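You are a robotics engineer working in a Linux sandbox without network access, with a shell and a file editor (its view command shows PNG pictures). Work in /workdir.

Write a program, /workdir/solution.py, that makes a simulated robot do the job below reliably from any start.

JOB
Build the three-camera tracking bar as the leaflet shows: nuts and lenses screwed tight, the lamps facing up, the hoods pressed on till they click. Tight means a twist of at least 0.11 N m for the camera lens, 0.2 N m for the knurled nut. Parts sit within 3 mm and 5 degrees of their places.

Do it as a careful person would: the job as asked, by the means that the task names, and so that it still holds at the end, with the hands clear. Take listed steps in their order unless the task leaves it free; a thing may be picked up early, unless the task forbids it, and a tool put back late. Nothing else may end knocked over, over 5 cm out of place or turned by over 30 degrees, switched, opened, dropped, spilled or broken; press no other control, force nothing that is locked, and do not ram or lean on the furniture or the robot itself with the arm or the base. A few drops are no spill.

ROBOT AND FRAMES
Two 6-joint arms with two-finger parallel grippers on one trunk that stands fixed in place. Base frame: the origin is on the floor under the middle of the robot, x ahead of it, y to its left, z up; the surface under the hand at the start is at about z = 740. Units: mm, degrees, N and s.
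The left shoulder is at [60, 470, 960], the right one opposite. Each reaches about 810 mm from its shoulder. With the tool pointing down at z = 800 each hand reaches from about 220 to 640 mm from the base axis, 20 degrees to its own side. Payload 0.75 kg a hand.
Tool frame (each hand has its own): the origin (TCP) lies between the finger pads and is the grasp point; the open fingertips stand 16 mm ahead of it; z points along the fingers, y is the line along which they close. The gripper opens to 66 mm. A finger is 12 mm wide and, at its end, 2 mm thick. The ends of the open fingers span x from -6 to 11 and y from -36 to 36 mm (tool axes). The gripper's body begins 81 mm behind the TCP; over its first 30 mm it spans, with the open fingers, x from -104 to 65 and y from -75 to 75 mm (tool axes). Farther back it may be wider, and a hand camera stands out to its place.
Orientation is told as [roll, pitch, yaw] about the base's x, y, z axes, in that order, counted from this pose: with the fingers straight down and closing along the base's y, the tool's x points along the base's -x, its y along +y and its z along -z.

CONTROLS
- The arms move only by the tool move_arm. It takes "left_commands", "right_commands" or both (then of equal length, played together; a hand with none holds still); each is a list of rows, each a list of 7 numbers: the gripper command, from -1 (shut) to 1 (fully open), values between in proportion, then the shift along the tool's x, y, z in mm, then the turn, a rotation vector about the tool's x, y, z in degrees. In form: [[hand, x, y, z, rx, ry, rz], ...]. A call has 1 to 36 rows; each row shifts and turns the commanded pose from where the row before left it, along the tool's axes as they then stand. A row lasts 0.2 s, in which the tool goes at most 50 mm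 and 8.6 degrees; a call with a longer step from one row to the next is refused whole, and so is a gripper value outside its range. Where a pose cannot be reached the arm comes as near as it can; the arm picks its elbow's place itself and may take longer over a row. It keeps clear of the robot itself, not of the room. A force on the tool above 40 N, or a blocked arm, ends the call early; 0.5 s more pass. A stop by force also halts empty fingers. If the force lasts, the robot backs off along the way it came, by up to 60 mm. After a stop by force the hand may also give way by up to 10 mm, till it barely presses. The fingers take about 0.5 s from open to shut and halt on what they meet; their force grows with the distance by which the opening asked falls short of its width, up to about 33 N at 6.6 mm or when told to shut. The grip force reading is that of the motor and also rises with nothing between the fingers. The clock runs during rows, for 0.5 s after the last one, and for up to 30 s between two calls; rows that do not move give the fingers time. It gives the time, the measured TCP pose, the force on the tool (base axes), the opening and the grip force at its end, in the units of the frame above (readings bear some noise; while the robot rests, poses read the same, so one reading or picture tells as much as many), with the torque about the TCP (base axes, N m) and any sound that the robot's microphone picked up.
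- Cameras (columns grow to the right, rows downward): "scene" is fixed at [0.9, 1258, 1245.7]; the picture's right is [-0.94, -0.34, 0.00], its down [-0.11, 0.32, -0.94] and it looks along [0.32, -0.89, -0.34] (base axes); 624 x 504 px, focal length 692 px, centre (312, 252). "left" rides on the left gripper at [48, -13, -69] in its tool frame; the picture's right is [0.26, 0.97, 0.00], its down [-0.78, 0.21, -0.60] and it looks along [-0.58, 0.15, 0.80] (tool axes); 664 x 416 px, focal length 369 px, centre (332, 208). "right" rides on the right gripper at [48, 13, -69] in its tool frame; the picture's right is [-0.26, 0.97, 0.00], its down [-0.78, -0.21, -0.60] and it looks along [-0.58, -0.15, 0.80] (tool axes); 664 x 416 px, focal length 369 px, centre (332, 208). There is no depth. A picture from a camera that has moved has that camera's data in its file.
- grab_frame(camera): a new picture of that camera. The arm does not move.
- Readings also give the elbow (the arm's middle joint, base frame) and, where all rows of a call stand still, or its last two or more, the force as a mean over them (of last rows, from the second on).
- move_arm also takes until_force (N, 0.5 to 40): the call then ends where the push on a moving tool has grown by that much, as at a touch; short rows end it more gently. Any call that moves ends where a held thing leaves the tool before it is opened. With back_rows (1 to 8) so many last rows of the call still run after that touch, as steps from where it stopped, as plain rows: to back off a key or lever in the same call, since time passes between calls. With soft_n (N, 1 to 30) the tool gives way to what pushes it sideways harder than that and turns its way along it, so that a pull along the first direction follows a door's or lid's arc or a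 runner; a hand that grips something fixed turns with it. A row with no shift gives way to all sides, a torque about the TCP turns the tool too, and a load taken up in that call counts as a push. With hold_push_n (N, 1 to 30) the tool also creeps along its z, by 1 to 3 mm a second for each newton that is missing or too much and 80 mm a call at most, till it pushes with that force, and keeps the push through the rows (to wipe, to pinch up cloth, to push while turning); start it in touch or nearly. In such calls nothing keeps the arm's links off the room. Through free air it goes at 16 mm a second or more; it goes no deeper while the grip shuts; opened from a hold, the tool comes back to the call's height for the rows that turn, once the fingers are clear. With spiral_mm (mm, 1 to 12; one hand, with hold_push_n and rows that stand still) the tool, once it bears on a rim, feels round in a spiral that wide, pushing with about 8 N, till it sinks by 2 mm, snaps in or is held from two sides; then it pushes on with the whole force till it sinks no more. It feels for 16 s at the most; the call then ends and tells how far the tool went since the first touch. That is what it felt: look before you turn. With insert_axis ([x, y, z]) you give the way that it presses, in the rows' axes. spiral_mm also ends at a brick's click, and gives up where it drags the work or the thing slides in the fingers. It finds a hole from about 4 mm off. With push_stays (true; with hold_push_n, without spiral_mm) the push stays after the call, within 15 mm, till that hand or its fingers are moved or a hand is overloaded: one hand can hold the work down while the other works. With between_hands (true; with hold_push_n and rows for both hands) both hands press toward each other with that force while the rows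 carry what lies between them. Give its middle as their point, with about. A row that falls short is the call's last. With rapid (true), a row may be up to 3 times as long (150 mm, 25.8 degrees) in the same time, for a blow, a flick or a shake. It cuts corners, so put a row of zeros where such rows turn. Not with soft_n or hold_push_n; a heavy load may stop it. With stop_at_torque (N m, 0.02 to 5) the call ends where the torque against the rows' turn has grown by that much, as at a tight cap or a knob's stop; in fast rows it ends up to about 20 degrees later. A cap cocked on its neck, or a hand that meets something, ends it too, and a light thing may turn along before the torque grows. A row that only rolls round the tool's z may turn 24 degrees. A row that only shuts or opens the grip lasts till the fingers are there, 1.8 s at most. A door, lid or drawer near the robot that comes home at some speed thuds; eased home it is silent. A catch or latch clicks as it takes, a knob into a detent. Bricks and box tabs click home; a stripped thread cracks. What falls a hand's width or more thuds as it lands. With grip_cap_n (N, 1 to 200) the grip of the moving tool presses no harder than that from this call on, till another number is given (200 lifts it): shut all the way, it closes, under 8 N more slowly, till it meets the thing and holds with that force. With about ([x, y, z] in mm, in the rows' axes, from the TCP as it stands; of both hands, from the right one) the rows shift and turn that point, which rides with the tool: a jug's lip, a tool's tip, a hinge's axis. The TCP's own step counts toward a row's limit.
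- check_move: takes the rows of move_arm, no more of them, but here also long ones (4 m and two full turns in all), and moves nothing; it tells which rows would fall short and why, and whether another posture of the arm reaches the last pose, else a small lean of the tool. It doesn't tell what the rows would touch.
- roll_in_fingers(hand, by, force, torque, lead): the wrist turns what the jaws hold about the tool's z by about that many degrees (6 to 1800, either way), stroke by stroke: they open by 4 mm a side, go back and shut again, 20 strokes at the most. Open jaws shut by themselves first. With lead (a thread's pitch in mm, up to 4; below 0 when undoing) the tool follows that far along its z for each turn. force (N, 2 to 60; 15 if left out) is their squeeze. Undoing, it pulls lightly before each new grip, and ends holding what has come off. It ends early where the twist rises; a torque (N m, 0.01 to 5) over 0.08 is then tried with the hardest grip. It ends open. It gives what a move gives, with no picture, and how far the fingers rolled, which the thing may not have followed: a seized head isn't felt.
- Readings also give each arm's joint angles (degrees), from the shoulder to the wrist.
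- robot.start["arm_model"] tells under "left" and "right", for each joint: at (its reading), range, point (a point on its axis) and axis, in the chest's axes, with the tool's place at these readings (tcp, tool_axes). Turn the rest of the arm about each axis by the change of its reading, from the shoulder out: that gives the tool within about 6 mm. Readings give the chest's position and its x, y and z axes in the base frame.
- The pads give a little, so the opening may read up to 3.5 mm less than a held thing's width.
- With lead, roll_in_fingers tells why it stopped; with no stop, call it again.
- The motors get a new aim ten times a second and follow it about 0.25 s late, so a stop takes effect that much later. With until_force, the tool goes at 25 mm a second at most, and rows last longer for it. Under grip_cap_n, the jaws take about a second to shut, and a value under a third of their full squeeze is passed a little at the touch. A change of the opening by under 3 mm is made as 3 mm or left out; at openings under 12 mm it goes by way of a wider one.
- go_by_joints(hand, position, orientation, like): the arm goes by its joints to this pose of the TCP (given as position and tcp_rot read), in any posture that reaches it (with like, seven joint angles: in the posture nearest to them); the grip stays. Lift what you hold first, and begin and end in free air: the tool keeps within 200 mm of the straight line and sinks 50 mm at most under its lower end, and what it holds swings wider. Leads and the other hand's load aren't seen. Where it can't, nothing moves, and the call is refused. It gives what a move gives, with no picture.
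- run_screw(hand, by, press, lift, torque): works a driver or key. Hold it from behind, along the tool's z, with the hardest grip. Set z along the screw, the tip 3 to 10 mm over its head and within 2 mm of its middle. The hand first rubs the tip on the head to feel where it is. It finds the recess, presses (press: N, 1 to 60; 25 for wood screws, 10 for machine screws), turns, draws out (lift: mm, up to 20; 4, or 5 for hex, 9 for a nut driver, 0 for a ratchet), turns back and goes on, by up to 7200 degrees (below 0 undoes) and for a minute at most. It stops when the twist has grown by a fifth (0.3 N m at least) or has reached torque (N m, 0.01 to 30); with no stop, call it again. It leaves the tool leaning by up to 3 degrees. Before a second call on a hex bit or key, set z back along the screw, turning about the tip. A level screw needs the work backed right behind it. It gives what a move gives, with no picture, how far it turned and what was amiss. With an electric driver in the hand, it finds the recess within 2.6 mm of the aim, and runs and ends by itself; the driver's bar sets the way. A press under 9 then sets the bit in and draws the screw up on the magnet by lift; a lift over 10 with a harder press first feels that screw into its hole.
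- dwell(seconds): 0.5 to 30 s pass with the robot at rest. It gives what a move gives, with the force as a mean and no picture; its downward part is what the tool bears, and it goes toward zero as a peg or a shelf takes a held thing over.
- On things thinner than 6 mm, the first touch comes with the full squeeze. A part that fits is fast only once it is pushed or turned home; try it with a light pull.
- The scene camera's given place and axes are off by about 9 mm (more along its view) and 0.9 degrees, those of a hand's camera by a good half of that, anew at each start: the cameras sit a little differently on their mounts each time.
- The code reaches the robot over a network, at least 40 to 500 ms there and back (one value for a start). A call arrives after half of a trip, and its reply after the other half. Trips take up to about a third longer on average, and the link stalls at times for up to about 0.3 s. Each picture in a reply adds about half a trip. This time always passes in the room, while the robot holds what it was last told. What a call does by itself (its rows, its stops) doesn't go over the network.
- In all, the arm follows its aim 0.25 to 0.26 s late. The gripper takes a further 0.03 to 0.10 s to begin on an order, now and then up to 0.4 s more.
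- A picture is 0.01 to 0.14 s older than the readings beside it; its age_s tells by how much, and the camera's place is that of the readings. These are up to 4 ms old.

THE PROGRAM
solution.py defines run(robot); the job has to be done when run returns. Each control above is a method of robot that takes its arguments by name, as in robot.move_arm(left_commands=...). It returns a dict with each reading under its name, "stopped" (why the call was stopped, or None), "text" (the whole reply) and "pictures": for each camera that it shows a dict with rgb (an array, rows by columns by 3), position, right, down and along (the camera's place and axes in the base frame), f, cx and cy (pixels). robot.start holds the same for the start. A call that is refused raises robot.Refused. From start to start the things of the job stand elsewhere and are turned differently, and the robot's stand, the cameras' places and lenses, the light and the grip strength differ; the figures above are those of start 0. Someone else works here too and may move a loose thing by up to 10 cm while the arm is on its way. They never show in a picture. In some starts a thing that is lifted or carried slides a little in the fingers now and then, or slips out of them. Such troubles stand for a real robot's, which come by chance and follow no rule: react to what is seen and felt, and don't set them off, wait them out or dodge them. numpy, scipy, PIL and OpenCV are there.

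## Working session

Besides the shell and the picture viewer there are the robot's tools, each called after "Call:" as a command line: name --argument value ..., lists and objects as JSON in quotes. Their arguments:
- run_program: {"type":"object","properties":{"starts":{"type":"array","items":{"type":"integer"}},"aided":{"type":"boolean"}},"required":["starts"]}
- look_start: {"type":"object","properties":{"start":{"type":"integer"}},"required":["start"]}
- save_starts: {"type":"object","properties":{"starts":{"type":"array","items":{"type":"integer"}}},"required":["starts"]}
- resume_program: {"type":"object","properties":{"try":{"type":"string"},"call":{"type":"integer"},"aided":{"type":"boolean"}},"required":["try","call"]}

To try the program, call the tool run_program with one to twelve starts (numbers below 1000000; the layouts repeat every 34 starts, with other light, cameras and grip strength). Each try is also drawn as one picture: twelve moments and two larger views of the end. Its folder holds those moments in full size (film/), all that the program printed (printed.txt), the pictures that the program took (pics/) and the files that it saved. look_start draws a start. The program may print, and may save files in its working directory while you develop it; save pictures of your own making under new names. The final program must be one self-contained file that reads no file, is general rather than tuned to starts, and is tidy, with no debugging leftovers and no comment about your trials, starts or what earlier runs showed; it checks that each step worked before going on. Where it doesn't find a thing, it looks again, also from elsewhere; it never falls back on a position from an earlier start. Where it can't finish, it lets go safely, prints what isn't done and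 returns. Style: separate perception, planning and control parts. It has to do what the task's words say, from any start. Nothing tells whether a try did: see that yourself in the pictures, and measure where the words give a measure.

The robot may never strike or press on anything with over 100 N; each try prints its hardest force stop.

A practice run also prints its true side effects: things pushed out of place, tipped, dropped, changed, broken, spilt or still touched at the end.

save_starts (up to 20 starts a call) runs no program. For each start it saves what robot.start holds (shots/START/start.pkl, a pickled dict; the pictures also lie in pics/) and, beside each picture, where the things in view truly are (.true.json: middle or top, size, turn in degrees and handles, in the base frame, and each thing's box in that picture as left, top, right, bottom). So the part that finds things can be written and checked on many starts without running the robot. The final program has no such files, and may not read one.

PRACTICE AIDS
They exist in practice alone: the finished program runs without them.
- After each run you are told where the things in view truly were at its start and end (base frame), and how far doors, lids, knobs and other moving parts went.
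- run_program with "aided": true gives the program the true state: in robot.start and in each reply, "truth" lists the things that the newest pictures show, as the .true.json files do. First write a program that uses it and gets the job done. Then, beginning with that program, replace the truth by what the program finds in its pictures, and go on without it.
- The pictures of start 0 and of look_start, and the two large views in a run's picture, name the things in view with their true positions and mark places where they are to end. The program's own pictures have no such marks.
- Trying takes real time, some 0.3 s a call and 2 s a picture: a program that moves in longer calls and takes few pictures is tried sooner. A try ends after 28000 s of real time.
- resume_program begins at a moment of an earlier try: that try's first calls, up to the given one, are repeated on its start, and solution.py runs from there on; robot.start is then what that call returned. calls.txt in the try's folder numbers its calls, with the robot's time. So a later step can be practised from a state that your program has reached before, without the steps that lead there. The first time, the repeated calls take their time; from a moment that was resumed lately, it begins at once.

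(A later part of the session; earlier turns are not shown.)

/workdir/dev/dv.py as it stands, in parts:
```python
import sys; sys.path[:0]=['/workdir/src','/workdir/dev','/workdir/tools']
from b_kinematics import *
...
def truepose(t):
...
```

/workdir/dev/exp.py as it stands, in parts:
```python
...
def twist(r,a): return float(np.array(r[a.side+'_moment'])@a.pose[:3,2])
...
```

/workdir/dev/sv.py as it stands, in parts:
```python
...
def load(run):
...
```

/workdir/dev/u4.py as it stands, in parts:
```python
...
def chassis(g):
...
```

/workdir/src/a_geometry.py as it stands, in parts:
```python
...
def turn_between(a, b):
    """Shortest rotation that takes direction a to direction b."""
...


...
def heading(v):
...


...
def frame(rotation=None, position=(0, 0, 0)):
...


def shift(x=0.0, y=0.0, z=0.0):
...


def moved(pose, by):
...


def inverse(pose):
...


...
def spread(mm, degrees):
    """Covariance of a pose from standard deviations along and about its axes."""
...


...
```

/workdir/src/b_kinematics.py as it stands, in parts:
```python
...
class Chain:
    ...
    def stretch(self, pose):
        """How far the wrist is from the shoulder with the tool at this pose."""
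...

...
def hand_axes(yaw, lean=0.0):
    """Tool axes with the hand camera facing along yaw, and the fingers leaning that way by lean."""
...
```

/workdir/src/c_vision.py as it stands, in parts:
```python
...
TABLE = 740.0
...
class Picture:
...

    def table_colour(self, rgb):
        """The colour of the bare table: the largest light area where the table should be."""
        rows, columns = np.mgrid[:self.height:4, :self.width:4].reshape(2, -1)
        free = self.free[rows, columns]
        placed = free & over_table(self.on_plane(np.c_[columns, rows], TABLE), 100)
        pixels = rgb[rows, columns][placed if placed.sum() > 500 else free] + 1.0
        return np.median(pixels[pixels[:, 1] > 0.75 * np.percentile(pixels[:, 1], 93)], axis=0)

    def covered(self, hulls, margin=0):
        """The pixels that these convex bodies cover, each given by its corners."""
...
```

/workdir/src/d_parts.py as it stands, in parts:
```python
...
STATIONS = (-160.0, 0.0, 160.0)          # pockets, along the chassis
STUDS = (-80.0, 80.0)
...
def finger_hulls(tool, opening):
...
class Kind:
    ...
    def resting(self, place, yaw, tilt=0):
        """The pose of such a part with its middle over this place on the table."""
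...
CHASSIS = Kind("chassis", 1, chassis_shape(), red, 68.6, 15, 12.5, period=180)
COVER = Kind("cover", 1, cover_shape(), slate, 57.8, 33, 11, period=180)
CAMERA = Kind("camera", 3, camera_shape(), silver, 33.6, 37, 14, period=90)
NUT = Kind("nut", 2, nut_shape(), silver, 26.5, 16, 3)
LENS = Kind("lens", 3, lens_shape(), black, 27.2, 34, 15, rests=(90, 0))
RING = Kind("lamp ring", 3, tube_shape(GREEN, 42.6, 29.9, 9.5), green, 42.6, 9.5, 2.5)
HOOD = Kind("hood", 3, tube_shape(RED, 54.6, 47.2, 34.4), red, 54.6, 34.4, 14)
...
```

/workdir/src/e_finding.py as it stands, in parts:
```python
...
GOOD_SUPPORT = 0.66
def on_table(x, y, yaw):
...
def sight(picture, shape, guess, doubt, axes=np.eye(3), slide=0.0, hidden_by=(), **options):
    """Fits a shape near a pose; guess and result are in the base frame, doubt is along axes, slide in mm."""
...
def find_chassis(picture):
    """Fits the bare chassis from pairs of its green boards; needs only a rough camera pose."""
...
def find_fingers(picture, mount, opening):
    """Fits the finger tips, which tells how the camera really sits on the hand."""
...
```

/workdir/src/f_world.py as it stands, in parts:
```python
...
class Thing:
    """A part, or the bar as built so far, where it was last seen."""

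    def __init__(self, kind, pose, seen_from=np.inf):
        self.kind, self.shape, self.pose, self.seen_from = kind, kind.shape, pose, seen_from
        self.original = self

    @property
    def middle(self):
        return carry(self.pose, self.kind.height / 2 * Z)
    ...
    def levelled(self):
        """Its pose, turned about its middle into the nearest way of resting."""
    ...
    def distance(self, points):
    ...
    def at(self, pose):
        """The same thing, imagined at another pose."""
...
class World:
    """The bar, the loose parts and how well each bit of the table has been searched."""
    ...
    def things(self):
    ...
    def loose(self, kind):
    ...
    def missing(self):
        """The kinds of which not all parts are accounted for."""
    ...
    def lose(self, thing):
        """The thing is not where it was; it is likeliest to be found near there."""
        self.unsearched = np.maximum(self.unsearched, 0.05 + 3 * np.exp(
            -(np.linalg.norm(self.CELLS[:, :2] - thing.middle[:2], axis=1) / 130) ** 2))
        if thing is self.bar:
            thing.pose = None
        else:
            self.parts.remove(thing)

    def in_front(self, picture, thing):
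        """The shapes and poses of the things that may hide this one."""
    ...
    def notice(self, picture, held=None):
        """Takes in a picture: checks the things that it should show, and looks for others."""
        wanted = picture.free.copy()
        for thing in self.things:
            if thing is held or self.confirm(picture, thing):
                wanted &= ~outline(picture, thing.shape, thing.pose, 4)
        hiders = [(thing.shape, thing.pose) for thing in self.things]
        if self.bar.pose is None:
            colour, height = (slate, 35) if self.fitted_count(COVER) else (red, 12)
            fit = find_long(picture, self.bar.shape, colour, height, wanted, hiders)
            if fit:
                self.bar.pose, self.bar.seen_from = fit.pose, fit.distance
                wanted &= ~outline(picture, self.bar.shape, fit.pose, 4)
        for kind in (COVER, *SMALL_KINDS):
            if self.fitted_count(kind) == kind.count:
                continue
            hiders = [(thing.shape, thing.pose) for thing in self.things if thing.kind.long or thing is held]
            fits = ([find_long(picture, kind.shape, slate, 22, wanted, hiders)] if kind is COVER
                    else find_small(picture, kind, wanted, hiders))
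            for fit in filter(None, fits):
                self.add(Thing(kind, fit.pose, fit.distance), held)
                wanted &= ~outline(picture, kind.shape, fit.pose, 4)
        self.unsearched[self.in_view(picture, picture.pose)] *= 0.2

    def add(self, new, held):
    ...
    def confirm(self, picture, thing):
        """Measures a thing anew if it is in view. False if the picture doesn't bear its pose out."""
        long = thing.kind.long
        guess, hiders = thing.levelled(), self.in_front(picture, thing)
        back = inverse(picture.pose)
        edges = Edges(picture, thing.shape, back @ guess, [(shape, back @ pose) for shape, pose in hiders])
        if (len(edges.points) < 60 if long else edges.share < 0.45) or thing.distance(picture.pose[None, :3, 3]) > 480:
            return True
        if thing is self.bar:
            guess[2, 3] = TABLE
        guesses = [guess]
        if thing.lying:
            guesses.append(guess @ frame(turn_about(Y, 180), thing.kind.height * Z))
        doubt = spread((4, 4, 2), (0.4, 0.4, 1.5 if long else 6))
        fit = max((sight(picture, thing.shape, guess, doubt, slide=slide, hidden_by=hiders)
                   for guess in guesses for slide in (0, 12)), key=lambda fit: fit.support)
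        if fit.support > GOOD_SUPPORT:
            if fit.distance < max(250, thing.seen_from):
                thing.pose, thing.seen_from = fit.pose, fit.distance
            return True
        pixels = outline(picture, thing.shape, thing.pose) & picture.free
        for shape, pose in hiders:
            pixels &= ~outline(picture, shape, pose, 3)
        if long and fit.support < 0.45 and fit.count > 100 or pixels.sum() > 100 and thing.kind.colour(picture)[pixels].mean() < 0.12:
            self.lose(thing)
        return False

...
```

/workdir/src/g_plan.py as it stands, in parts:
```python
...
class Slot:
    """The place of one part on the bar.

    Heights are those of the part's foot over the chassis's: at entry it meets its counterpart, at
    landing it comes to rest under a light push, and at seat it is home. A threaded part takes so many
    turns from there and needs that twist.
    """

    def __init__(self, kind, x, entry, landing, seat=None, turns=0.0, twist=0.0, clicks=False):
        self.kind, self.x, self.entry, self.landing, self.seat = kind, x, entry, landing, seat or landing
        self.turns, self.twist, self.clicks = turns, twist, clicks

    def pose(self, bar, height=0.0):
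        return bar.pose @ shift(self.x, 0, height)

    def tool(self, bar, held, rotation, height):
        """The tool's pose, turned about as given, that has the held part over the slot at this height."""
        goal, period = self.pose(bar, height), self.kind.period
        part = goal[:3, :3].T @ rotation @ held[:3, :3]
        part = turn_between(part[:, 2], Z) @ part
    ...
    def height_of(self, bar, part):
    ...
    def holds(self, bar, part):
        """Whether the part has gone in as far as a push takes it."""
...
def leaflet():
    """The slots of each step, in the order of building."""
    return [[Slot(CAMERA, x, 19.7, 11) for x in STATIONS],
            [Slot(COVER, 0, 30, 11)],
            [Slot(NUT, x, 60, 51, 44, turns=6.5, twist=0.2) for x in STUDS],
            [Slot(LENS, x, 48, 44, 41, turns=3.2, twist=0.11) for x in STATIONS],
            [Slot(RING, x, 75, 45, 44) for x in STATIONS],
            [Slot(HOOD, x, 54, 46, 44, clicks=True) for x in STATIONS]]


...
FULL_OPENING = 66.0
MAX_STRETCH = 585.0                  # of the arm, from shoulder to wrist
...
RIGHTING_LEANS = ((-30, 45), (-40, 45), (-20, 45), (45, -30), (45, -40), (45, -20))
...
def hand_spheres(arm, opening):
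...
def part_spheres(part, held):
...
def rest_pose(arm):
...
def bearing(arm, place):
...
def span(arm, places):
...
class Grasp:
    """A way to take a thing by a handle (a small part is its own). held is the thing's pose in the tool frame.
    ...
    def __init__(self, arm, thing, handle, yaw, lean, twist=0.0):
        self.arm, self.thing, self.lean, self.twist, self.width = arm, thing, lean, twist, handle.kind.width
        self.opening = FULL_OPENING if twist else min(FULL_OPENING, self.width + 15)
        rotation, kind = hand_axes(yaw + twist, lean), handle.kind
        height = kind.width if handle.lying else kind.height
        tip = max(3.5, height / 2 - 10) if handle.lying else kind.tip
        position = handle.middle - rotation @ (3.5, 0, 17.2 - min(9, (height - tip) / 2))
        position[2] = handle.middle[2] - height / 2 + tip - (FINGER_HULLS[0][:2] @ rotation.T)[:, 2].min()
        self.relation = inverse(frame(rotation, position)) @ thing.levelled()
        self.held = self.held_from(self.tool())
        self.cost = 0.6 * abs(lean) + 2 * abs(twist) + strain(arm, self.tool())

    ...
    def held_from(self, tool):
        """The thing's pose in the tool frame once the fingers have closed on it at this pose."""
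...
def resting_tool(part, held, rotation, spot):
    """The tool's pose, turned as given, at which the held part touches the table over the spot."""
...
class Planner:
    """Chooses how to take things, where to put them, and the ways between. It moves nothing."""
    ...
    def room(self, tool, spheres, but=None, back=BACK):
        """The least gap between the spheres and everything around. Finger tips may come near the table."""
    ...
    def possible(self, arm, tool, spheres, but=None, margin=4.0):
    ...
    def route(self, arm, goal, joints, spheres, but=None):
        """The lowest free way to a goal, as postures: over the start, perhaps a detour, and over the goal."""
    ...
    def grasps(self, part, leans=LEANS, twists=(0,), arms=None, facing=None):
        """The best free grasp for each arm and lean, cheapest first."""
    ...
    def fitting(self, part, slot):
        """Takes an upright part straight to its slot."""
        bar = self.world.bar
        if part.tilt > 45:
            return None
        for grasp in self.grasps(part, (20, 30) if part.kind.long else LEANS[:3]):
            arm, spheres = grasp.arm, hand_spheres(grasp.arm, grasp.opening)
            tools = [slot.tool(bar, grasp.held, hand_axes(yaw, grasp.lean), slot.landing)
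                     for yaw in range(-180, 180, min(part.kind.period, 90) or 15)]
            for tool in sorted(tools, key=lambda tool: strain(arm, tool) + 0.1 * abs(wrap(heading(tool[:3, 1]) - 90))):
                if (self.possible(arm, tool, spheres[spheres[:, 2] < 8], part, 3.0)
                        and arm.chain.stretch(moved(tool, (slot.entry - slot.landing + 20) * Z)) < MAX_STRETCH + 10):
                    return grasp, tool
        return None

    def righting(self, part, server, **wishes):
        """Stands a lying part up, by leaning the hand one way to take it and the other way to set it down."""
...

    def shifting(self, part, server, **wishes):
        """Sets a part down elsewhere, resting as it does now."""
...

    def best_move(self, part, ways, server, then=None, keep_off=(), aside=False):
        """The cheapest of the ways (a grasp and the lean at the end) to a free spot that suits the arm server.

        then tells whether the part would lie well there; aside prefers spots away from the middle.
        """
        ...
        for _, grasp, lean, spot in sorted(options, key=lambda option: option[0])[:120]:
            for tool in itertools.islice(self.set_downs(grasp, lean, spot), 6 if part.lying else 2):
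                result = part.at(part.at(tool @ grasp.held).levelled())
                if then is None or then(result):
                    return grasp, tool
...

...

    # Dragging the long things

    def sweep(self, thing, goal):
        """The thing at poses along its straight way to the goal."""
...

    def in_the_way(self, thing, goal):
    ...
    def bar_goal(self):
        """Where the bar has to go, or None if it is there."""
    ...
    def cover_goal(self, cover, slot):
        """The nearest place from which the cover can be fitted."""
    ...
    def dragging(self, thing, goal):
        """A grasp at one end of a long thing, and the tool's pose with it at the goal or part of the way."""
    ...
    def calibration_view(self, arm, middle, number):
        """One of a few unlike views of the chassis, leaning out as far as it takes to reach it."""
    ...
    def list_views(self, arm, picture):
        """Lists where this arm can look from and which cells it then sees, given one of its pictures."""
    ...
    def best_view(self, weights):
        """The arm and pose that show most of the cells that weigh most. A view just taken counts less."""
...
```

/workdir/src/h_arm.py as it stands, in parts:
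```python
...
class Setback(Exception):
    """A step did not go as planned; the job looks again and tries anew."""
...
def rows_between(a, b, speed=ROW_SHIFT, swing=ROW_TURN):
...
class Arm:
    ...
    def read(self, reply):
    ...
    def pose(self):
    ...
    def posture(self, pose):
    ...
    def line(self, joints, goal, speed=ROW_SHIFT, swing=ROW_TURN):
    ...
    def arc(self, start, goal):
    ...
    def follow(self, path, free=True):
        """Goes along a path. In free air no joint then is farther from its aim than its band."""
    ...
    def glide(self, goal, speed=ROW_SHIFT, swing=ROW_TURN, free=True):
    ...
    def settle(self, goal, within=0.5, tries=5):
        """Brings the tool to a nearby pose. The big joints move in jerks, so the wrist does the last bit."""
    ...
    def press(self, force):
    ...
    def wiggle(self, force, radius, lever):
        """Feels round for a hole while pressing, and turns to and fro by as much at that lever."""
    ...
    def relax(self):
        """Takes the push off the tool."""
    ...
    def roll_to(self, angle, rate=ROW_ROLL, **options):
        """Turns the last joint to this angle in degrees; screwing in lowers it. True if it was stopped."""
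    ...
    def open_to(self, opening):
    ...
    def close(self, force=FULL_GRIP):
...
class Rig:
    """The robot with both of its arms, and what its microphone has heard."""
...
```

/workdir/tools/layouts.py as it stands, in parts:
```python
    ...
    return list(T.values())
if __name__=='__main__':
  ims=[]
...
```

```bash
cd /workdir; python - <<'E'
import re
p='src/f_world.py';s=open(p).read()
s=s.replace('''    """A part, or the bar as built so far, where it was last seen."""''','''    """A part, or the bar as built so far, where it was last seen; fresh if in the newest picture."""''')
s=s.replace("        self.original = self\n","        self.original, self.fresh = self, True\n")
s=s.replace('''            if thing is held or self.confirm(picture, thing):''','''            if thing is held or self.confirm(picture, thing):''')
s=s.replace('''        long = thing.kind.long
        guess, hiders''','''        long, thing.fresh = thing.kind.long, False
        guess, hiders''')
s=s.replace('''                thing.pose, thing.seen_from = fit.pose, fit.distance
            return True''','''                thing.pose, thing.seen_from, thing.fresh = fit.pose, fit.distance, True
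            return True''')
s=s.replace("self.bar.pose, self.bar.seen_from = fit.pose, fit.distance","self.bar.pose, self.bar.seen_from, self.bar.fresh = fit.pose, fit.distance, True")
open(p,'w').write(s)
p='src/g_plan.py';s=open(p).read()
s=s.replace('''    Heights are those of the part's foot over the chassis's: at entry it meets its counterpart, at
    landing it comes to rest under a light push, and at seat it is home. A threaded part takes so many
    turns from there and needs that twist.
    """

    def __init__(self, kind, x, entry, landing, seat=None, turns=0.0, twist=0.0, clicks=False):
        self.kind, self.x, self.entry, self.landing, self.seat = kind, x, entry, landing, seat or landing
        self.turns, self.twist, self.clicks = turns, twist, clicks
''','''    Heights are those of the part's foot over the chassis's: at approach it is clear of everything, at
    entry it meets its counterpart, at landing it rests under a light push, and at seat it is home.
    A part that has to be screwed or pressed home is gripped for it with the TCP at the height grip.
    A threaded one takes so many turns and needs that twist.
    """

    def __init__(self, kind, x, approach, entry, landing, seat, grip=None, turns=0.0, twist=0.0):
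        self.kind, self.x, self.grip, self.turns, self.twist = kind, x, grip, turns, twist
        self.approach, self.entry, self.landing, self.seat = approach, entry, landing, seat
''')
s=s.replace('''    return [[Slot(CAMERA, x, 19.7, 11) for x in STATIONS],
            [Slot(COVER, 0, 30, 11)],
            [Slot(NUT, x, 60, 51, 44, turns=6.5, twist=0.2) for x in STUDS],
            [Slot(LENS, x, 48, 44, 41, turns=3.2, twist=0.11) for x in STATIONS],
            [Slot(RING, x, 75, 45, 44) for x in STATIONS],
            [Slot(HOOD, x, 54, 46, 44, clicks=True) for x in STATIONS]]''','''    return [[Slot(CAMERA, x, 38, 19.7, 11, 11) for x in STATIONS],
            [Slot(COVER, 0, 72, 30, 11, 11)],
            [Slot(NUT, x, 78, 60, 51, 44, grip=67, turns=6.5, twist=0.2) for x in STUDS],
            [Slot(LENS, x, 66, 48, 44, 41, grip=69, turns=3.2, twist=0.11) for x in STATIONS],
            [Slot(RING, x, 93, 75, 45, 44) for x in STATIONS],
            [Slot(HOOD, x, 88, 54, 46, 44, grip=75) for x in STATIONS]]''')
s=s.replace("moved(tool, (slot.entry - slot.landing + 20) * Z)","moved(tool, (slot.approach - slot.landing) * Z)")
s=s.replace('''    # Dragging the long things
''','''    def stowing(self, grasp, held):
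        """The tool's pose that puts a held part back down, as near as may be to where it came from."""
        part, origin = grasp.thing, grasp.origin
        spots = origin.middle + np.array([(x, y, 0) for x in range(-120, 121, 20) for y in range(-200, 201, 20)])
        spheres = hand_spheres(grasp.arm, grasp.opening)
        for spot in sorted(spots, key=lambda spot: np.linalg.norm(spot - origin.middle)):
            tool = resting_tool(part, held, origin.pose[:3, :3] @ grasp.held[:3, :3].T, spot)
            if (spot[0] > self.world.nearest_x - 5 and self.is_free(part.at(tool @ held), 12)
                    and self.possible(grasp.arm, tool, spheres, part)):
                return tool
        return origin.pose @ inverse(held)

    def is_free(self, part, margin):
        points = carry(part.pose, part.shape.points)
        return all(thing.distance(points).min() > margin for thing in self.world.things if thing is not part.original)

    def server(self, slot):
        """The arm that can stand upright over a slot."""
        return min(self.arms, key=lambda arm: span(arm, slot.pose(self.world.bar)[:3, 3]))

    def fetching(self, slots):
        """The next move toward filling one of the slots, hardest first: a grasp, an end pose, and the slot or None."""
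        parts = self.world.loose(slots[0].kind)
        slot = max(slots, key=lambda slot: abs(slot.x) / 100 + min(span(self.server(slot), part.middle) for part in parts))
        parts.sort(key=lambda part: span(self.server(slot), part.middle))
        for part in parts:
            move = self.fitting(part, slot)
            if move:
                return *move, slot
        for part in parts:
            wishes = dict(server=self.server(slot), then=lambda result: self.fitting(result, slot))
            move = self.righting(part, **wishes) or self.shifting(part, **wishes)
            if move:
                return *move, None
        crowd = sorted((other for other in self.world.parts if not other.kind.long and other is not parts[0]),
                       key=lambda other: parts[0].distance(other.middle[None])[0])
        return self.clearing(crowd[:3], parts[:1])

    def clearing(self, parts, keep_off):
        """A move that takes one of these parts away from those things."""
        for part in parts:
            server = self.arms[0] if part.middle[1] > 0 else self.arms[1]
            wishes = dict(server=server, keep_off=keep_off, aside=True)
            move = self.righting(part, **wishes) or self.shifting(part, **wishes)
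            if move:
                return *move, None
        return None

    # Dragging the long things
''')
s=s.replace('''        self.held = self.held_from(self.tool())
''','''        self.held, self.origin = self.held_from(self.tool()), thing.at(thing.levelled())
''')
open(p,'w').write(s)
E
cat > src/i_skills.py <<'E'
from h_arm import *
# ======================================================================================
# Control: handling the parts, checked by sight and touch
# ======================================================================================

STAND_OFF = 45.0         # how far the hand stays back to look at a thing
STROKE = 160.0           # of the wrist, either way, when screwing


class Skills:
    def __init__(self, rig, world, planner):
        self.rig, self.world, self.planner = rig, world, planner
        self.grasp = None            # of the part that is carried

    # Seeing

    def look(self, arm, *needed):
        """Brings the world up to date from a picture, which has to show the needed things."""
        self.check_load(arm)
        picture = arm.look()
        if arm.load:
            self.measure_load(arm, picture)
        self.world.notice(picture, arm.load)
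        for thing in needed:
            if not (thing.fresh and thing in self.world.things):
                if thing in self.world.things and thing is not arm.load:
                    self.world.lose(thing)
                raise Setback(f"the {thing.kind.name} is not seen where it should be")

    def measure_load(self, arm, picture):
        """Finds how the part sits in the fingers, between which it may have slid or swung."""
        part, tool, fits = arm.load, arm.pose, []
        part.pose = tool @ arm.held
        hiders = self.world.in_front(picture, part)
        for mm, degrees, slide in ((2.5, 5, 0), (6, 15, 10)):
            fits.append(sight(picture, part.shape, part.pose, spread((mm, 0.6, mm), (1.5, degrees, 1.5)),
                              tool[:3, :3], slide, hiders))
            if fits[-1].support > 0.85:
                break
        fit = max(fits, key=lambda fit: fit.support)
        part.fresh = fit.support > GOOD_SUPPORT
        if part.fresh:
            part.pose, arm.held = fit.pose, inverse(tool) @ fit.pose

    def check_load(self, arm):
        if arm.load and arm.opening < self.grasp.width - 8:
            part, arm.load = arm.load, None
            self.world.lose(part.at(arm.pose @ arm.held))
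            raise Setback(f"the {part.kind.name} has slipped out of the fingers")

    # Getting about

    def travel(self, arm, goal):
        for other in self.rig.arms:
            if other is not arm:
                self.park(other)
        self.go(arm, goal)

    def park(self, arm):
        if np.linalg.norm(arm.pose[:3, 3] - rest_pose(arm)[:3, 3]) > 40:
            self.go(arm, rest_pose(arm))

    def go(self, arm, goal):
        joints = arm.posture(goal)
        if joints is None:
            raise Setback("a pose is out of reach")
        spheres = hand_spheres(arm, arm.opening if arm.load else max(arm.grip, arm.opening))
        if arm.load:
            spheres = np.vstack([spheres, part_spheres(arm.load, arm.held)])
        postures = self.planner.route(arm, goal, joints, spheres, arm.load)
        path = arm.line(arm.joints, arm.calibration.tool(postures[0])) if (postures[0] != arm.joints).any() else []
        for start, end in zip(postures, postures[1:]):
            path += arm.arc(start, end)
        if rows_between(arm.calibration.tool(path[-1]), goal) > 0.02:
            path += arm.line(path[-1], goal, speed=25)
        arm.follow(path)
        self.check_load(arm)

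    def view(self, arm, tool):
        if not arm.load:
            arm.grip = FULL_OPENING
        self.travel(arm, tool)
        self.look(arm)

    # Taking and leaving

    def take(self, grasp):
        """Closes the fingers on a thing, and returns its pose in the tool frame."""
        arm, planned, name = grasp.arm, grasp.tool(), grasp.thing.kind.name
        arm.grip = min(FULL_OPENING, grasp.opening + 10)
        self.travel(arm, planned @ shift(z=-STAND_OFF))
        self.look(arm, grasp.thing)
        tool = grasp.tool()
        if (rows_between(planned, tool, 20, 15) > 1 or arm.chain.stretch(tool) > MAX_STRETCH + 10
                or self.planner.room(tool, hand_spheres(arm, grasp.opening), grasp.thing) < 1):
            raise Setback(f"the {name} lies otherwise than planned for")
        arm.grip = grasp.opening
        path = arm.line(arm.joints, tool @ shift(z=8 - STAND_OFF), speed=10)
        arm.follow(path + arm.line(path[-1], tool, speed=10))
        arm.settle(tool, 1.0, 2)
        held = grasp.held_from(arm.pose)
        arm.close()
        if abs(arm.opening + 1 - grasp.width) > 4:
            self.let_go(arm)
            raise Setback(f"the fingers did not close on the {name} as they should")
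        return held

    def pick(self, grasp):
        arm = grasp.arm
        arm.held = self.take(grasp)
        arm.load, self.grasp = grasp.thing, grasp

    def let_go(self, arm):
        arm.relax()
        arm.open_to(max(arm.opening + 16, 46))
        if arm.load:
            arm.load.pose, arm.load = arm.pose @ arm.held, None
        arm.glide(arm.pose @ shift(z=-STAND_OFF), speed=20)

    def put_down(self, arm, tool):
        """Sets the part on the table under this pose, where a light push also lays it flat."""
        part = arm.load
        spot = part.at(tool @ arm.held).middle
        self.travel(arm, moved(tool, 25 * Z))
        self.look(arm)
        tool = resting_tool(part, arm.held, tool[:3, :3], spot)
        if not self.planner.is_free(part.at(tool @ arm.held), 3):
            raise Setback(f"the place for the {part.kind.name} is not free")
        arm.glide(tool, speed=5, free=False)
        arm.press(3)
        self.let_go(arm)
        part.pose = part.kind.resting(part.middle, heading(part.pose[:3, 2]), 90) if part.lying else part.levelled()
        self.look(arm, part)

    def drag(self, grasp, goal):
        arm, thing = grasp.arm, grasp.thing
        held = self.take(grasp)
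        arm.glide(goal @ inverse(held), speed=12, swing=1.5, free=False)
        thing.pose = arm.pose @ held
        self.let_go(arm)
        self.look(arm, thing)

    # Fitting

    def insert(self, arm, slot, rotation):
        """Brings the part over its slot by sight, lowers it in, and lets go once it is seen to be in."""
        part, bar = arm.load, self.world.bar

        def tool(height):
            return slot.tool(bar, arm.held, rotation, height)

        if part.kind.long:       # it would hide the chassis from the camera
            self.travel(arm, moved(tool(slot.approach), 65 * X))
            self.look(arm, bar, part)
        self.travel(arm, tool(slot.approach))
        for _ in range(3):
            self.align(arm, slot, tool)
            self.lower(arm, slot, tool)
            self.look(arm, bar, part)
            if slot.holds(bar, part):
                self.let_go(arm)
                return self.look(arm, bar, part)
            arm.relax()
            arm.glide(moved(arm.pose, max(8, slot.entry + 8 - slot.height_of(bar, part)) * Z), speed=6)
        raise Setback(f"the {part.kind.name} does not go in")

    def align(self, arm, slot, tool):
        part, bar = arm.load, self.world.bar
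        for attempt in range(4):
            self.look(arm, bar, part)
            goal = tool(slot.entry + 6)
            spheres = hand_spheres(arm, self.grasp.opening)
            if arm.posture(goal) is None or self.planner.room(tool(slot.landing), spheres[spheres[:, 2] < 8], part) < 0:
                raise Setback(f"the {part.kind.name} sits too askew in the fingers")
            gap = np.abs(carry(goal @ arm.held, part.shape.points) - carry(part.pose, part.shape.points)).max(0)
            if attempt and gap[:2].max() < 0.7 and gap[2] < 4:
                return
            arm.settle(goal)

    def lower(self, arm, slot, tool):
        """Lowers the part, first past its entry and then to its landing, and wiggles it where it is held up."""
        part, bar = arm.load, self.world.bar

        def short_of(height):
            return slot.height_of(bar, part.at(arm.pose @ arm.held)) > height + 2

        for height in sorted({max(slot.entry - 9, slot.landing), slot.landing}, reverse=True):
            arm.glide(tool(height - 1), speed=4, free=False)
            if short_of(height) or height == slot.landing:
                arm.press(4)
            for radius in (1.5, 2.5, 3.5):
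                if short_of(height):
                    arm.wiggle(4, radius, 200 if part.kind.long else 40)
            if short_of(height):
                return

    def fasten(self, part, slot):
        """Screws or presses home a part that rests in its slot, with the hand upright over it."""
        arm, bar = self.planner.server(slot), self.world.bar
        over = slot.pose(bar, slot.grip + 35)[:3, 3]
        arm.grip = min(FULL_OPENING, part.kind.width + 20)
        self.travel(arm, frame(hand_axes(bearing(arm, over)), over))
        self.look(arm, bar, part)
        if not slot.holds(bar, part):
            raise Setback(f"the {part.kind.name} does not rest in its place")
        arm.glide(self.upright_over(arm, part, slot), speed=8)
        if slot.turns:
            self.screw(arm, part, slot)
        else:
            self.click(arm, part, slot)
        self.let_go(arm)
        part.pose = moved(part.pose, (slot.seat - slot.height_of(bar, part)) * Z)
        self.look(arm, bar, part)
        if slot.height_of(bar, part) > slot.seat + 2.5:
            raise Setback(f"the {part.kind.name} is not home")

    def upright_over(self, arm, part, slot):
        rotation = arm.pose[:3, :3]
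        return frame(turn_between(rotation[:, 2], -Z) @ rotation,
                     (*part.middle[:2], slot.pose(self.world.bar, slot.grip)[2, 3]))

    def click(self, arm, part, slot):
        arm.settle(self.upright_over(arm, part, slot), 0.7, 3)
        arm.close()
        for force in (8, 15, 21, 27, 32):
            if "snap" in self.rig.heard or "click" in self.rig.heard:
                return
            arm.press(force)
        if "snap" not in self.rig.heard:
            raise Setback(f"the {part.kind.name} did not click")

    def screw(self, arm, part, slot):
        """Runs the part down in light strokes till it binds, then tightens it."""
        opening, strokes, bound = arm.grip, int(slot.turns * 180 / STROKE) + 1, False
        for stroke in range(strokes + 5):
            arm.roll_to(STROKE)
            if bound or stroke % 3 == 0:
                self.look(arm, self.world.bar, part)
            arm.settle(self.upright_over(arm, part, slot), 0.7, 3)
            if bound or stroke > strokes:
                if self.tighten(arm, slot):
                    return
            else:
                arm.close(20)
            arm.press(3)
            bound = arm.roll_to(-STROKE, 16, stop_at_torque=0.12)
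            arm.relax()
            arm.open_to(opening)
        raise Setback(f"the {part.kind.name} does not get tight")

    def tighten(self, arm, slot):
        """Turns on with the hardest grip, in small steps. True once the twist is well over what is asked.

        The wrist's own friction changes with its angle, so the same steps are first made with the hand open.
        """
        angles, idle, twists = STROKE - np.arange(4, 33, 4), [], []
        for angle in angles:
            arm.roll_to(angle)
            idle.append(arm.twist)
        arm.roll_to(STROKE)
        arm.close()
        arm.press(4)
        for angle, friction in zip(angles, idle):
            arm.roll_to(angle)
            twists.append(arm.twist - friction)
            if len(twists) > 1 and min(twists[-2:]) > 1.6 * slot.twist:
                return True
        return np.sort(twists)[-4:].mean() > 1.15 * slot.twist

    def recover(self, arm):
        """Gets a hand clear after a setback. A part that it carries stays in it."""
        if arm.load and arm.opening < self.grasp.width - 8:
            part, arm.load = arm.load, None
            self.world.lose(part.at(arm.pose @ arm.held))
        if arm.load:
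            arm.relax()
        elif arm.grip == 0:
            self.let_go(arm)
E
cat > src/j_job.py <<'E'
from i_skills import *
# ======================================================================================
# The job
# ======================================================================================

PATIENCE = 30            # views without finding anything new
MOVES_PER_SLOT = 24


class Stuck(Exception):
    """The job can't be finished."""


class Job:
    def __init__(self, robot):
        self.rig, self.world = Rig(robot), World()
        self.planner = Planner(self.world, self.rig.arms)
        self.skills = Skills(self.rig, self.world, self.planner)
        self.steps, self.views_left = leaflet(), PATIENCE

    def open_slots(self, slots):
        return [slot for slot in slots if slot not in self.world.fitted]

    def calibrate(self):
        """Learns each arm's errors from its finger tips and from unlike views of the chassis."""
        calibrations, kept = [arm.calibration for arm in self.rig.arms], []
        middle, place = None, 0
        for arm in self.rig.arms:
            calibration = arm.calibration
            for number in range(15):
                if number >= 5 and len(calibration.sightings) >= 4:
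                    break
                guess = np.array([490, (0, 180, -180)[number % 3], TABLE + 10])
                tool = self.planner.calibration_view(arm, guess if middle is None else middle,
                                                     number % 5 if calibration.sightings else 4 * (number % 2))
                if tool is None:
                    continue
                self.skills.travel(arm, tool)
                picture = arm.look()
                if len(calibration.finger_fits) < 3:
                    calibration.finger_fits += filter(None, [find_fingers(picture, calibration.given_mount, arm.opening)])
                    calibrate([calibration])
                    picture.free = ~picture.placed(arm.pose @ calibration.mount).covered(finger_hulls(arm.pose, arm.opening), 5)
                fit = find_chassis(picture)
                if fit and fit.count > 250:
                    seen = (picture.pose @ fit.pose)[:3, 3] + 10 * Z
                    place += bool(calibration.sightings and np.linalg.norm(seen - middle) > 30)
                    calibration.sightings.append((arm.joints, fit, place))
                    calibrate([calibration])
                    middle = (arm.pose @ calibration.mount @ fit.pose)[:3, 3] + 10 * Z
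                kept.append((calibration, arm.joints, picture))
            if not (calibration.sightings and calibration.finger_fits):
                raise Stuck(f"the {arm.side} camera finds no chassis")
            self.planner.list_views(arm, picture)
        calibrate(calibrations)
        for calibration, joints, picture in kept:
            self.world.notice(picture.placed(calibration.tool(joints) @ calibration.mount))

    def build(self):
        for slots in self.steps:
            moves = 0
            while self.open_slots(slots):
                try:
                    moves += self.advance(self.open_slots(slots))
                except Setback as setback:
                    moves += 1
                    print(f"Trying anew: {setback}.")
                    self.recover()
                if moves > MOVES_PER_SLOT * (len(slots) + 1):
                    raise Stuck("too many tries")

    def recover(self):
        for arm in self.rig.arms:
            try:
                self.skills.recover(arm)
            except Setback as setback:
                print(f"While getting the {arm.side} hand clear: {setback}.")

    def advance(self, slots):
        """Does the next thing that the state of the table calls for. Returns the number of moves made."""
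        world, planner, skills, kind = self.world, self.planner, self.skills, slots[0].kind
        if world.missing() and self.views_left:
            self.search()
            return 0
        if world.bar.pose is None or not world.loose(kind):
            raise Stuck(f"no {'chassis' if world.bar.pose is None else kind.name} is found")
        loaded = [arm for arm in self.rig.arms if arm.load]
        placed = [(part, slot) for slot in slots for part in world.loose(kind) if slot.holds(world.bar, part)]
        if loaded:
            skills.put_down(loaded[0], planner.stowing(skills.grasp, loaded[0].held))
        elif placed and not placed[0][1].grip:
            self.record(*placed[0])
        elif planner.bar_goal() is not None:
            self.drag(world.bar, planner.bar_goal())
        elif placed:
            skills.fasten(*placed[0])
            self.record(*placed[0])
        elif kind.long and not planner.fitting(world.loose(kind)[0], slots[0]):
            self.drag(world.loose(kind)[0], planner.cover_goal(world.loose(kind)[0], slots[0]))
        else:
            self.carry(planner.fetching(slots))
        self.views_left = PATIENCE
        return 1

    def search(self):
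        known = len(self.world.things)
        self.views_left -= 1
        self.skills.view(*self.planner.best_view(self.world.unsearched))
        if len(self.world.things) > known:
            self.views_left = max(self.views_left, PATIENCE // 2)

    def record(self, part, slot):
        self.world.fit(part, slot)
        self.rig.heard = ""

    def carry(self, move):
        if move is None:
            raise Stuck("no part can be taken as the things lie")
        grasp, tool, slot = move
        self.skills.pick(grasp)
        if slot:
            self.skills.insert(grasp.arm, slot, tool[:3, :3])
        else:
            self.skills.put_down(grasp.arm, tool)

    def drag(self, thing, goal):
        """Clears the way of a long thing, or if it is clear, drags it."""
        blockers = self.planner.in_the_way(thing, goal)
        move = None if blockers else self.planner.dragging(thing, goal)
        if move:
            self.skills.drag(*move)
        else:
            near = sorted((part for part in self.world.parts if not part.kind.long),
                          key=lambda part: thing.distance(part.middle[None])[0])
            self.carry(self.planner.clearing(blockers or near[:3], self.planner.sweep(thing, goal)))

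    def finish(self):
        """Leaves nothing in the hands, takes them away, and tells what isn't done."""
        for arm in self.rig.arms:
            try:
                if arm.load:
                    self.skills.put_down(arm, self.planner.stowing(self.skills.grasp, arm.held))
                self.skills.park(arm)
            except Setback as setback:
                print(f"While taking the {arm.side} hand away: {setback}.")
        left = [slot.kind.name for slots in self.steps for slot in self.open_slots(slots)]
        print("Not fitted: " + ", ".join(left) + "." if left else "The tracking bar is built.")


def run(robot):
    job = Job(robot)
    try:
        job.calibrate()
        job.build()
    except (Stuck, Setback) as reason:
        print(f"Giving up: {reason}.")
        job.recover()
    job.finish()
E
python - <<'E'
p='/workdir/src/c_vision.py';s=open(p).read()
s=s.replace('''    def table_colour(self, rgb):''','''    def placed(self, pose):
        """This picture, with a better knowledge of the camera's pose."""
        self.pose = pose
        return self

    def table_colour(self, rgb):''')
open(p,'w').write(s)
p='/workdir/src/f_world.py';s=open(p).read()
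s=s.replace('''        if thing is self.bar:
            thing.pose = None
        else:
            self.parts.remove(thing)''','''        if thing is self.bar:
            thing.pose = None
        else:
            self.parts.remove(thing.original)''')
open(p,'w').write(s)
E
cat > dev/simplan.py <<'E'
"offline: run the job's planning on the true layouts with ideal skills"
import os;os.chdir('/workdir')
from dv import *
from j_job import *
from layouts import things
KINDS={'chassis':CHASSIS,'cover':COVER,'camera':CAMERA,'nut':NUT,'lens':LENS,'ring':RING,'hood':HOOD}
class FakeRobot:
    def __init__(s,n): s.start=pickle.load(open(f'shots/{n}/start.pkl','rb'))
class Fake:
    def __init__(s,job): s.j=job;s.w=job.world;s.log=[];s.grasp=None
    def pick(s,g): s.grasp=g
    def tag(s,g): return f'{g.thing.kind.name[-4:]}{g.arm.side[0].upper()}{g.lean}'+(f't{g.twist}' if g.twist else '')
    def insert(s,arm,slot,R):
        g=s.grasp;g.thing.pose=slot.tool(s.w.bar,g.held,R,slot.landing)@g.held;s.log.append('I:'+s.tag(g))
    def put_down(s,arm,tool):
        g=s.grasp;p=g.thing;a=p.middle;ly=p.lying;p.pose=tool@g.held;p.pose=p.kind.resting(p.middle,heading(p.pose[:3,2]),90) if p.lying else p.kind.resting(p.middle,heading(p.levelled()[:3,0]),180*(p.tilt>90))
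        s.log.append(('R:' if ly and not p.lying else 'S:')+s.tag(g)+f'({a[0]:.0f},{a[1]:.0f}>{p.middle[0]:.0f},{p.middle[1]:.0f})')
    def drag(s,g,end): g.thing.pose=end;s.log.append('D:'+s.tag(g)+f'>{end[0,3]:.0f},{end[1,3]:.0f}')
    def fasten(s,part,slot):
        a=s.j.planner.server(slot);o=slot.pose(s.w.bar,slot.grip+35)[:3,3];assert a.chain.stretch(frame(hand_axes(0),o))<598
def make(n):
    job=Job(FakeRobot(n));job.skills=Fake(job);w=job.world
    for t in things(n):
        k=KINDS.get(t['name'].split()[-1])
        if k is CHASSIS: w.bar.pose=truepose(t)
        elif k: w.add(Thing(k,truepose(t)),None)
    job.views_left=0;job.search=lambda:setattr(job,'views_left',0)
    return job
if __name__=='__main__':
    for n in map(int,sys.argv[1:]):
        job=make(n);t0=time.time();res='ok'
        try: job.build()
        except Stuck as e: res='STUCK '+str(e)
        L=job.skills.log
        print(n,res,len(L),f'{time.time()-t0:.0f}s',[k.name for k in job.world.missing()],' '.join(L[:45]) if os.environ.get('V') or res!='ok' else ''.join(l[0] for l in L),flush=True)
E
cd dev; V=1 timeout 550 python simplan.py 0 1 2 3
```

```text
0 ok 24 3s [] S:ringR0(421,-179>462,-400) S:hoodR0(327,-50>597,-380) R:lensL-30(324,156>432,460) D:ssisL0>385,0 S:meraL30(643,161>282,-60) I:meraR0 I:meraL0 I:meraL0 I:overL20 I:nutR0 I:nutL0 R:lensL-20(515,410>282,20) I:lensR0 I:lensL0 R:lensL-30(327,534>402,460) I:lensL0 S:ringR0(282,-210>282,-20) I:ringL0 I:ringR20 I:ringR0 S:hoodR0(385,-335>282,-20) I:hoodL0 I:hoodR0 I:hoodR0
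1 ok 24 3s [] R:lensL-30(348,163>455,440) R:lensL-30(402,238>545,440) S:nutL0(327,28>590,320) D:ssisR0>385,0 S:meraL0(294,303>290,20) I:meraR0 I:meraL0 S:meraL30(685,316>515,280) I:meraL0 D:overL0>500,20 I:overL30 I:nutL20 I:nutL0 R:lensL-30(397,375>290,20) I:lensR0 I:lensL0 I:lensL0 I:ringL20 I:ringR0 I:ringR0 S:hoodR30(621,-133>290,-20) I:hoodL0 I:hoodR0 I:hoodR0
2 ok 25 3s [] R:lensL-30(465,208>553,320) D:ssisL0>385,0 S:meraL0(283,220>283,0) I:meraR0 I:meraL0 S:meraL40(675,205>598,400) I:meraL0 D:overR0>540,-80 I:overR30 I:nutL20 S:nutL30(631,133>493,140) I:nutL0 R:lensL-30(535,225>283,20) I:lensR0 I:lensL0 R:lensL-30(346,429>388,420) I:lensL0 S:ringR0(314,-165>283,-20) I:ringL0 I:ringR0 I:ringR0 S:hoodR0(404,-314>283,-20) I:hoodL0 I:hoodR0 I:hoodR0
3 STUCK too many tries 108 313s [] S:ringR0(345,-193>513,-320) S:ringR0(364,-93>423,-320) R:lensL-20(377,114>378,320) S:lensL0(354,219>468,320) D:ssisL0>385,0 I:meraR0 I:meraL0 I:meraL0 D:overL0>520,60 I:overL20 I:nutL20 S:nutR40(653,-161>288,-20) I:nutL0 S:lensL0(378,320>288,20) I:lensR0 R:lensL-30(441,455>438,460) I:lensL0 S:lensL0(468,320>408,320) S:lensL0(408,320>408,380) S:lensL0(408,380>408,320) S:lensL0(408,320>408,380) S:lensL0(408,380>408,320) S:lensL0(408,320>408,380) S:lensL0(408,380>408,320) S:lensL0(408,320>408,380) S:lensL0(408,380>408,320) S:lensL0(408,320>408,380) S:lensL0(408,380>408,320) S:lensL0(408,320>408,380) S:lensL0(408,380>408,320) S:lensL0(408,320>408,380) S:lensL0(408,380>408,320) S:lensL0(408,320>408,380) S:lensL0(408,380>408,320) S:lensL0(408,320>408,380) S:lensL0(408,380>408,320) S:lensL0(408,320>408,380) S:lensL0(408,380>408,320) S:lensL0(408,320>408,380) S:lensL0(408,380>408,320) S:lensL0(408,320>408,380) S:lensL0(408,380>408,320) S:lensL0(408,320>408,380) S:lensL0(408,380>408,320) S:lensL0(408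,320>408,380)
```

```bash
cd /workdir/dev; python - <<'E'
from simplan import *
job=make(3);pl=job.planner;w=job.world
w.parts=[];w.bar.pose=on_table(385,-300,90)
a=pl.arms[0]
for pos in [(408,320),(300,300),(500,200),(300,100),(600,400),(560,100)]:
  row=[]
  for h in range(0,360,20):
    p=Thing(LENS,LENS.resting(pos,h+bearing(a,np.r_[pos,0]),90));w.parts=[p]
    row.append(''.join('x' if pl.grasps(p,(b,),arms=[a],facing=lambda lean:heading(p.pose[:3,2])+180*(lean>0)) else '.' for b in(-20,-30,-40,45)))
  print(pos,round(span(a,np.r_[pos,0])),*row)
p=Thing(LENS,LENS.resting((408,320),bearing(a,np.r_[408,320,0])+180,90))
for b in(-20,-30,-40):
  g=Grasp(a,p,p,heading(p.pose[:3,2]),b,0);T=g.tool();print(b,a.chain.stretch(T),pl.room(T,hand_spheres(a,g.opening),p),a.posture(T))
E
```

```text
Traceback (most recent call last):
  File "<stdin>", line 1, in <module>
  File "/workdir/dev/simplan.py", line 3, in <module>
    from dv import *
ModuleNotFoundError: No module named 'dv'
```

```bash
cd /workdir/dev; sed -i '2s|.*|import os,sys;sys.path.insert(0,"/workdir/dev");os.chdir("/workdir")|' simplan.py; cat > /tmp/t.py <<'E'
import sys;sys.path.insert(0,'/workdir/dev')
from simplan import *
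job=make(3);pl=job.planner;w=job.world
w.parts=[];w.bar.pose=on_table(385,-300,90)
a=pl.arms[0]
for pos in [(408,320),(300,300),(500,200),(300,100),(600,400),(560,100)]:
  row=[]
  for h in range(0,360,20):
    p=Thing(LENS,LENS.resting(pos,h+bearing(a,np.r_[pos,0]),90));w.parts=[p]
    row.append(''.join('x' if pl.grasps(p,(b,),arms=[a],facing=lambda lean:heading(p.pose[:3,2])+180*(lean>0)) else '.' for b in(-20,-30,-40,45)))
  print(pos,round(span(a,np.r_[pos,0])),*row)
p=Thing(LENS,LENS.resting((408,320),bearing(a,np.r_[408,320,0])+180,90));w.parts=[p]
for b in(-20,-30,-40):
  g=Grasp(a,p,p,heading(p.pose[:3,2]),b,0);T=g.tool();print(b,a.chain.stretch(T),pl.room(T,hand_spheres(a,g.opening),p),a.posture(T))
E
python /tmp/t.py
```

```text
(408, 320) 379 xxx. xxx. xxxx xxxx xxxx xxxx xxxx xxxx xxx. .... xxx. xxxx xxxx xxxx xxxx xxxx xxxx xxx.
(300, 300) 294 xxx. xxx. xxxx xxxx xxxx xxxx xxxx xxx. .xx. .... .xx. xxx. xxxx xxxx xxxx xxxx xxxx xxx.
(500, 200) 516 .... .... .... x... xx.. xxxx xxxx xxxx xxxx .... xxxx xxxx xxxx xxxx xx.. x... .... ....
(300, 100) 441 xx.. xx.. xxx. xxxx xxxx xxxx xxxx xxxx xxxx .... xxxx xxxx xxxx xxxx xxxx xxxx xxx. xx..
(600, 400) 545 .... .... .... .... .... xxxx xxxx xxxx xxxx .... xxxx xxxx xxxx xxxx x... .... .... ....
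(560, 100) 622 .... .... .... .... .... .... .... xxxx xxxx .... xxxx xxxx .... .... .... .... .... ....
-20 304.6886444892531 11.600000000000023 None
-30 273.23943920148105 11.600000000000136 None
-40 247.42502075605614 11.600000000000023 None
```

```bash
cd /workdir; python - <<'E'
p='src/g_plan.py';s=open(p).read()
old=s[s.index("    def righting(self"):s.index("    def shifting(self")]
new='''    def righting_ways(self, part):
        """To stand a lying part up, the hand leans one way to take it and the other way to set it down."""
        top, ways = heading(part.pose[:3, 2]), []
        for before, after in RIGHTING_LEANS if part.lying else ():
            for grasp in self.grasps(part, (before,), facing=lambda lean: top + 180 * (lean > 0)):
                grasp.cost += 2.0 * abs(75 - abs(after - before)) - 0.6 * abs(before) + 20 * (before > 0)
                ways.append((grasp, after))
        return ways

'''
s=s.replace(old,new)
old=s[s.index("    def shifting(self"):s.index("    def best_move(self")]
new='''    def moving(self, part, server, **wishes):
        """Sets a part down elsewhere: upright if that can be done, else resting as it does now."""
        move = self.best_move(part, self.righting_ways(part), server, **wishes)
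        if move:
            return move
        grasps = self.grasps(part) or self.grasps(part, twists=(-40, -28, -15, 15, 28, 40))
        return self.best_move(part, [(grasp, grasp.lean) for grasp in grasps], server, **wishes)

'''
s=s.replace(old,new)
s=s.replace('''            wishes = dict(server=self.server(slot), then=lambda result: self.fitting(result, slot))
            move = self.righting(part, **wishes) or self.shifting(part, **wishes)
''','''            move = self.moving(part, self.server(slot), then=lambda result: self.fitting(result, slot))
''')
s=s.replace('''            server = self.arms[0] if part.middle[1] > 0 else self.arms[1]
            wishes = dict(server=server, keep_off=keep_off, aside=True)
            move = self.righting(part, **wishes) or self.shifting(part, **wishes)
''','''            move = self.moving(part, self.arms[0 if part.middle[1] > 0 else 1], keep_off=keep_off, aside=True)
''')
s=s.replace('''6 if part.lying else 2):''','''9 if part.lying else 2):''')
s=s.replace('''                if then is None or then(result):''','''                if self.righting_ways(result) if result.lying else then is None or then(result):''')
s=s.replace("then tells whether the part would lie well there;","then tells whether the part would stand well there;")
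open(p,'w').write(s)
E
cd dev; (timeout 570 python simplan.py $(seq 0 16) > /tmp/a.txt 2>&1 &  timeout 570 python simplan.py $(seq 17 33) > /tmp/b.txt 2>&1; wait); cat /tmp/a.txt /tmp/b.txt | cut -c1-700
```

```text
0 ok 24 4s [] SSRDSIIIIIIRIIRISIIISIII
1 ok 24 4s [] RRSDSIISIDIIIRIIIIIISIII
2 ok 25 5s [] RDSIISIDIISIRIIRISIIISIII
3 ok 27 6s [] SSRSDIIIDIISISIRIRISIIISIII
4 ok 24 4s [] SDIIIDIIIRIRISRISIIISIII
5 STUCK too many tries 108 25s [] S:meraL0(341,41>486,400) S:meraL0(400,197>396,440) S:hoodR0(382,-125>501,-320) S:nutL0(367,117>501,320) D:ssisL0>385,0 S:meraL0(486,400>306,20) I:meraR0 I:meraL0 I:meraL0 D:overL10>560,120 I:overL30 I:nutL20 I:nutL0 R:lensL-30(306,287>306,20) I:lensR0 R:lensL-30(419,341>426,340) I:lensL0 S:hoodR30(637,-151>576,-420) S:hoodR10(612,-323>471,-420) S:ringR0(429,-253>381,-460) S:hoodR0(501,-320>501,-320) S:hoodR0(501,-320>501,-320) S:hoodR0(501,-320>501,-320) S:hoodR0(501,-320>501,-320) S:hoodR0(501,-320>501,-320) S:hoodR0(501,-320>501,-320) S:hoodR0(501,-320>501,-320) S:hoodR0(501,-320>501,-320) S:hoodR0(501,-320>501,-320) S:hoodR0(501,-320>501,-320) S:hoodR0(50
17 ok 26 5s [] SRSSDIIIDIIIRIISRISIIISIII
18 STUCK too many tries 108 31s [] S:meraL0(391,213>469,320) S:hoodR0(361,-130>364,-320) S:hoodR0(342,-208>469,-320) S:nutR0(446,-227>544,-360) D:ssisL0>385,0 S:meraL40(373,320>484,-60) I:meraR10 I:meraL0 I:meraL0 D:overL30>560,100 I:overL30 I:nutL0 I:nutR0 R:lensL-30(550,410>484,20) S:lensR30(484,20>484,-120) S:lensL30(651,413>604,420) I:lensR0 R:lensL-20(604,420>604,420) I:lensL0 S:ringR10(586,-262>604,-420) S:ringR10(628,-334>589,-320) S:ringR0(589,-320>589,-320) S:ringR0(589,-320>589,-320) S:ringR0(589,-320>589,-320) S:ringR0(589,-320>589,-320) S:ringR0(589,-320>589,-320) S:ringR0(589,-320>589,-320) S:ringR0(589,-320>589,-320) S:ringR0(589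,-320>589,-320) S:ringR0(589,-320>589,-320) S:rin
19 ok 29 7s [] SSSRSSSDSIIIDIIIRIIRIIIISIISI
20 ok 26 5s [] SRSSDIIIDIIISIRIRISIIISIII
21 ok 27 6s [] SSRSDSIIIDIIISIRIRISIIISIII
22 ok 25 5s [] SRSDSIIIDIIIRIIRISIIISIII
```

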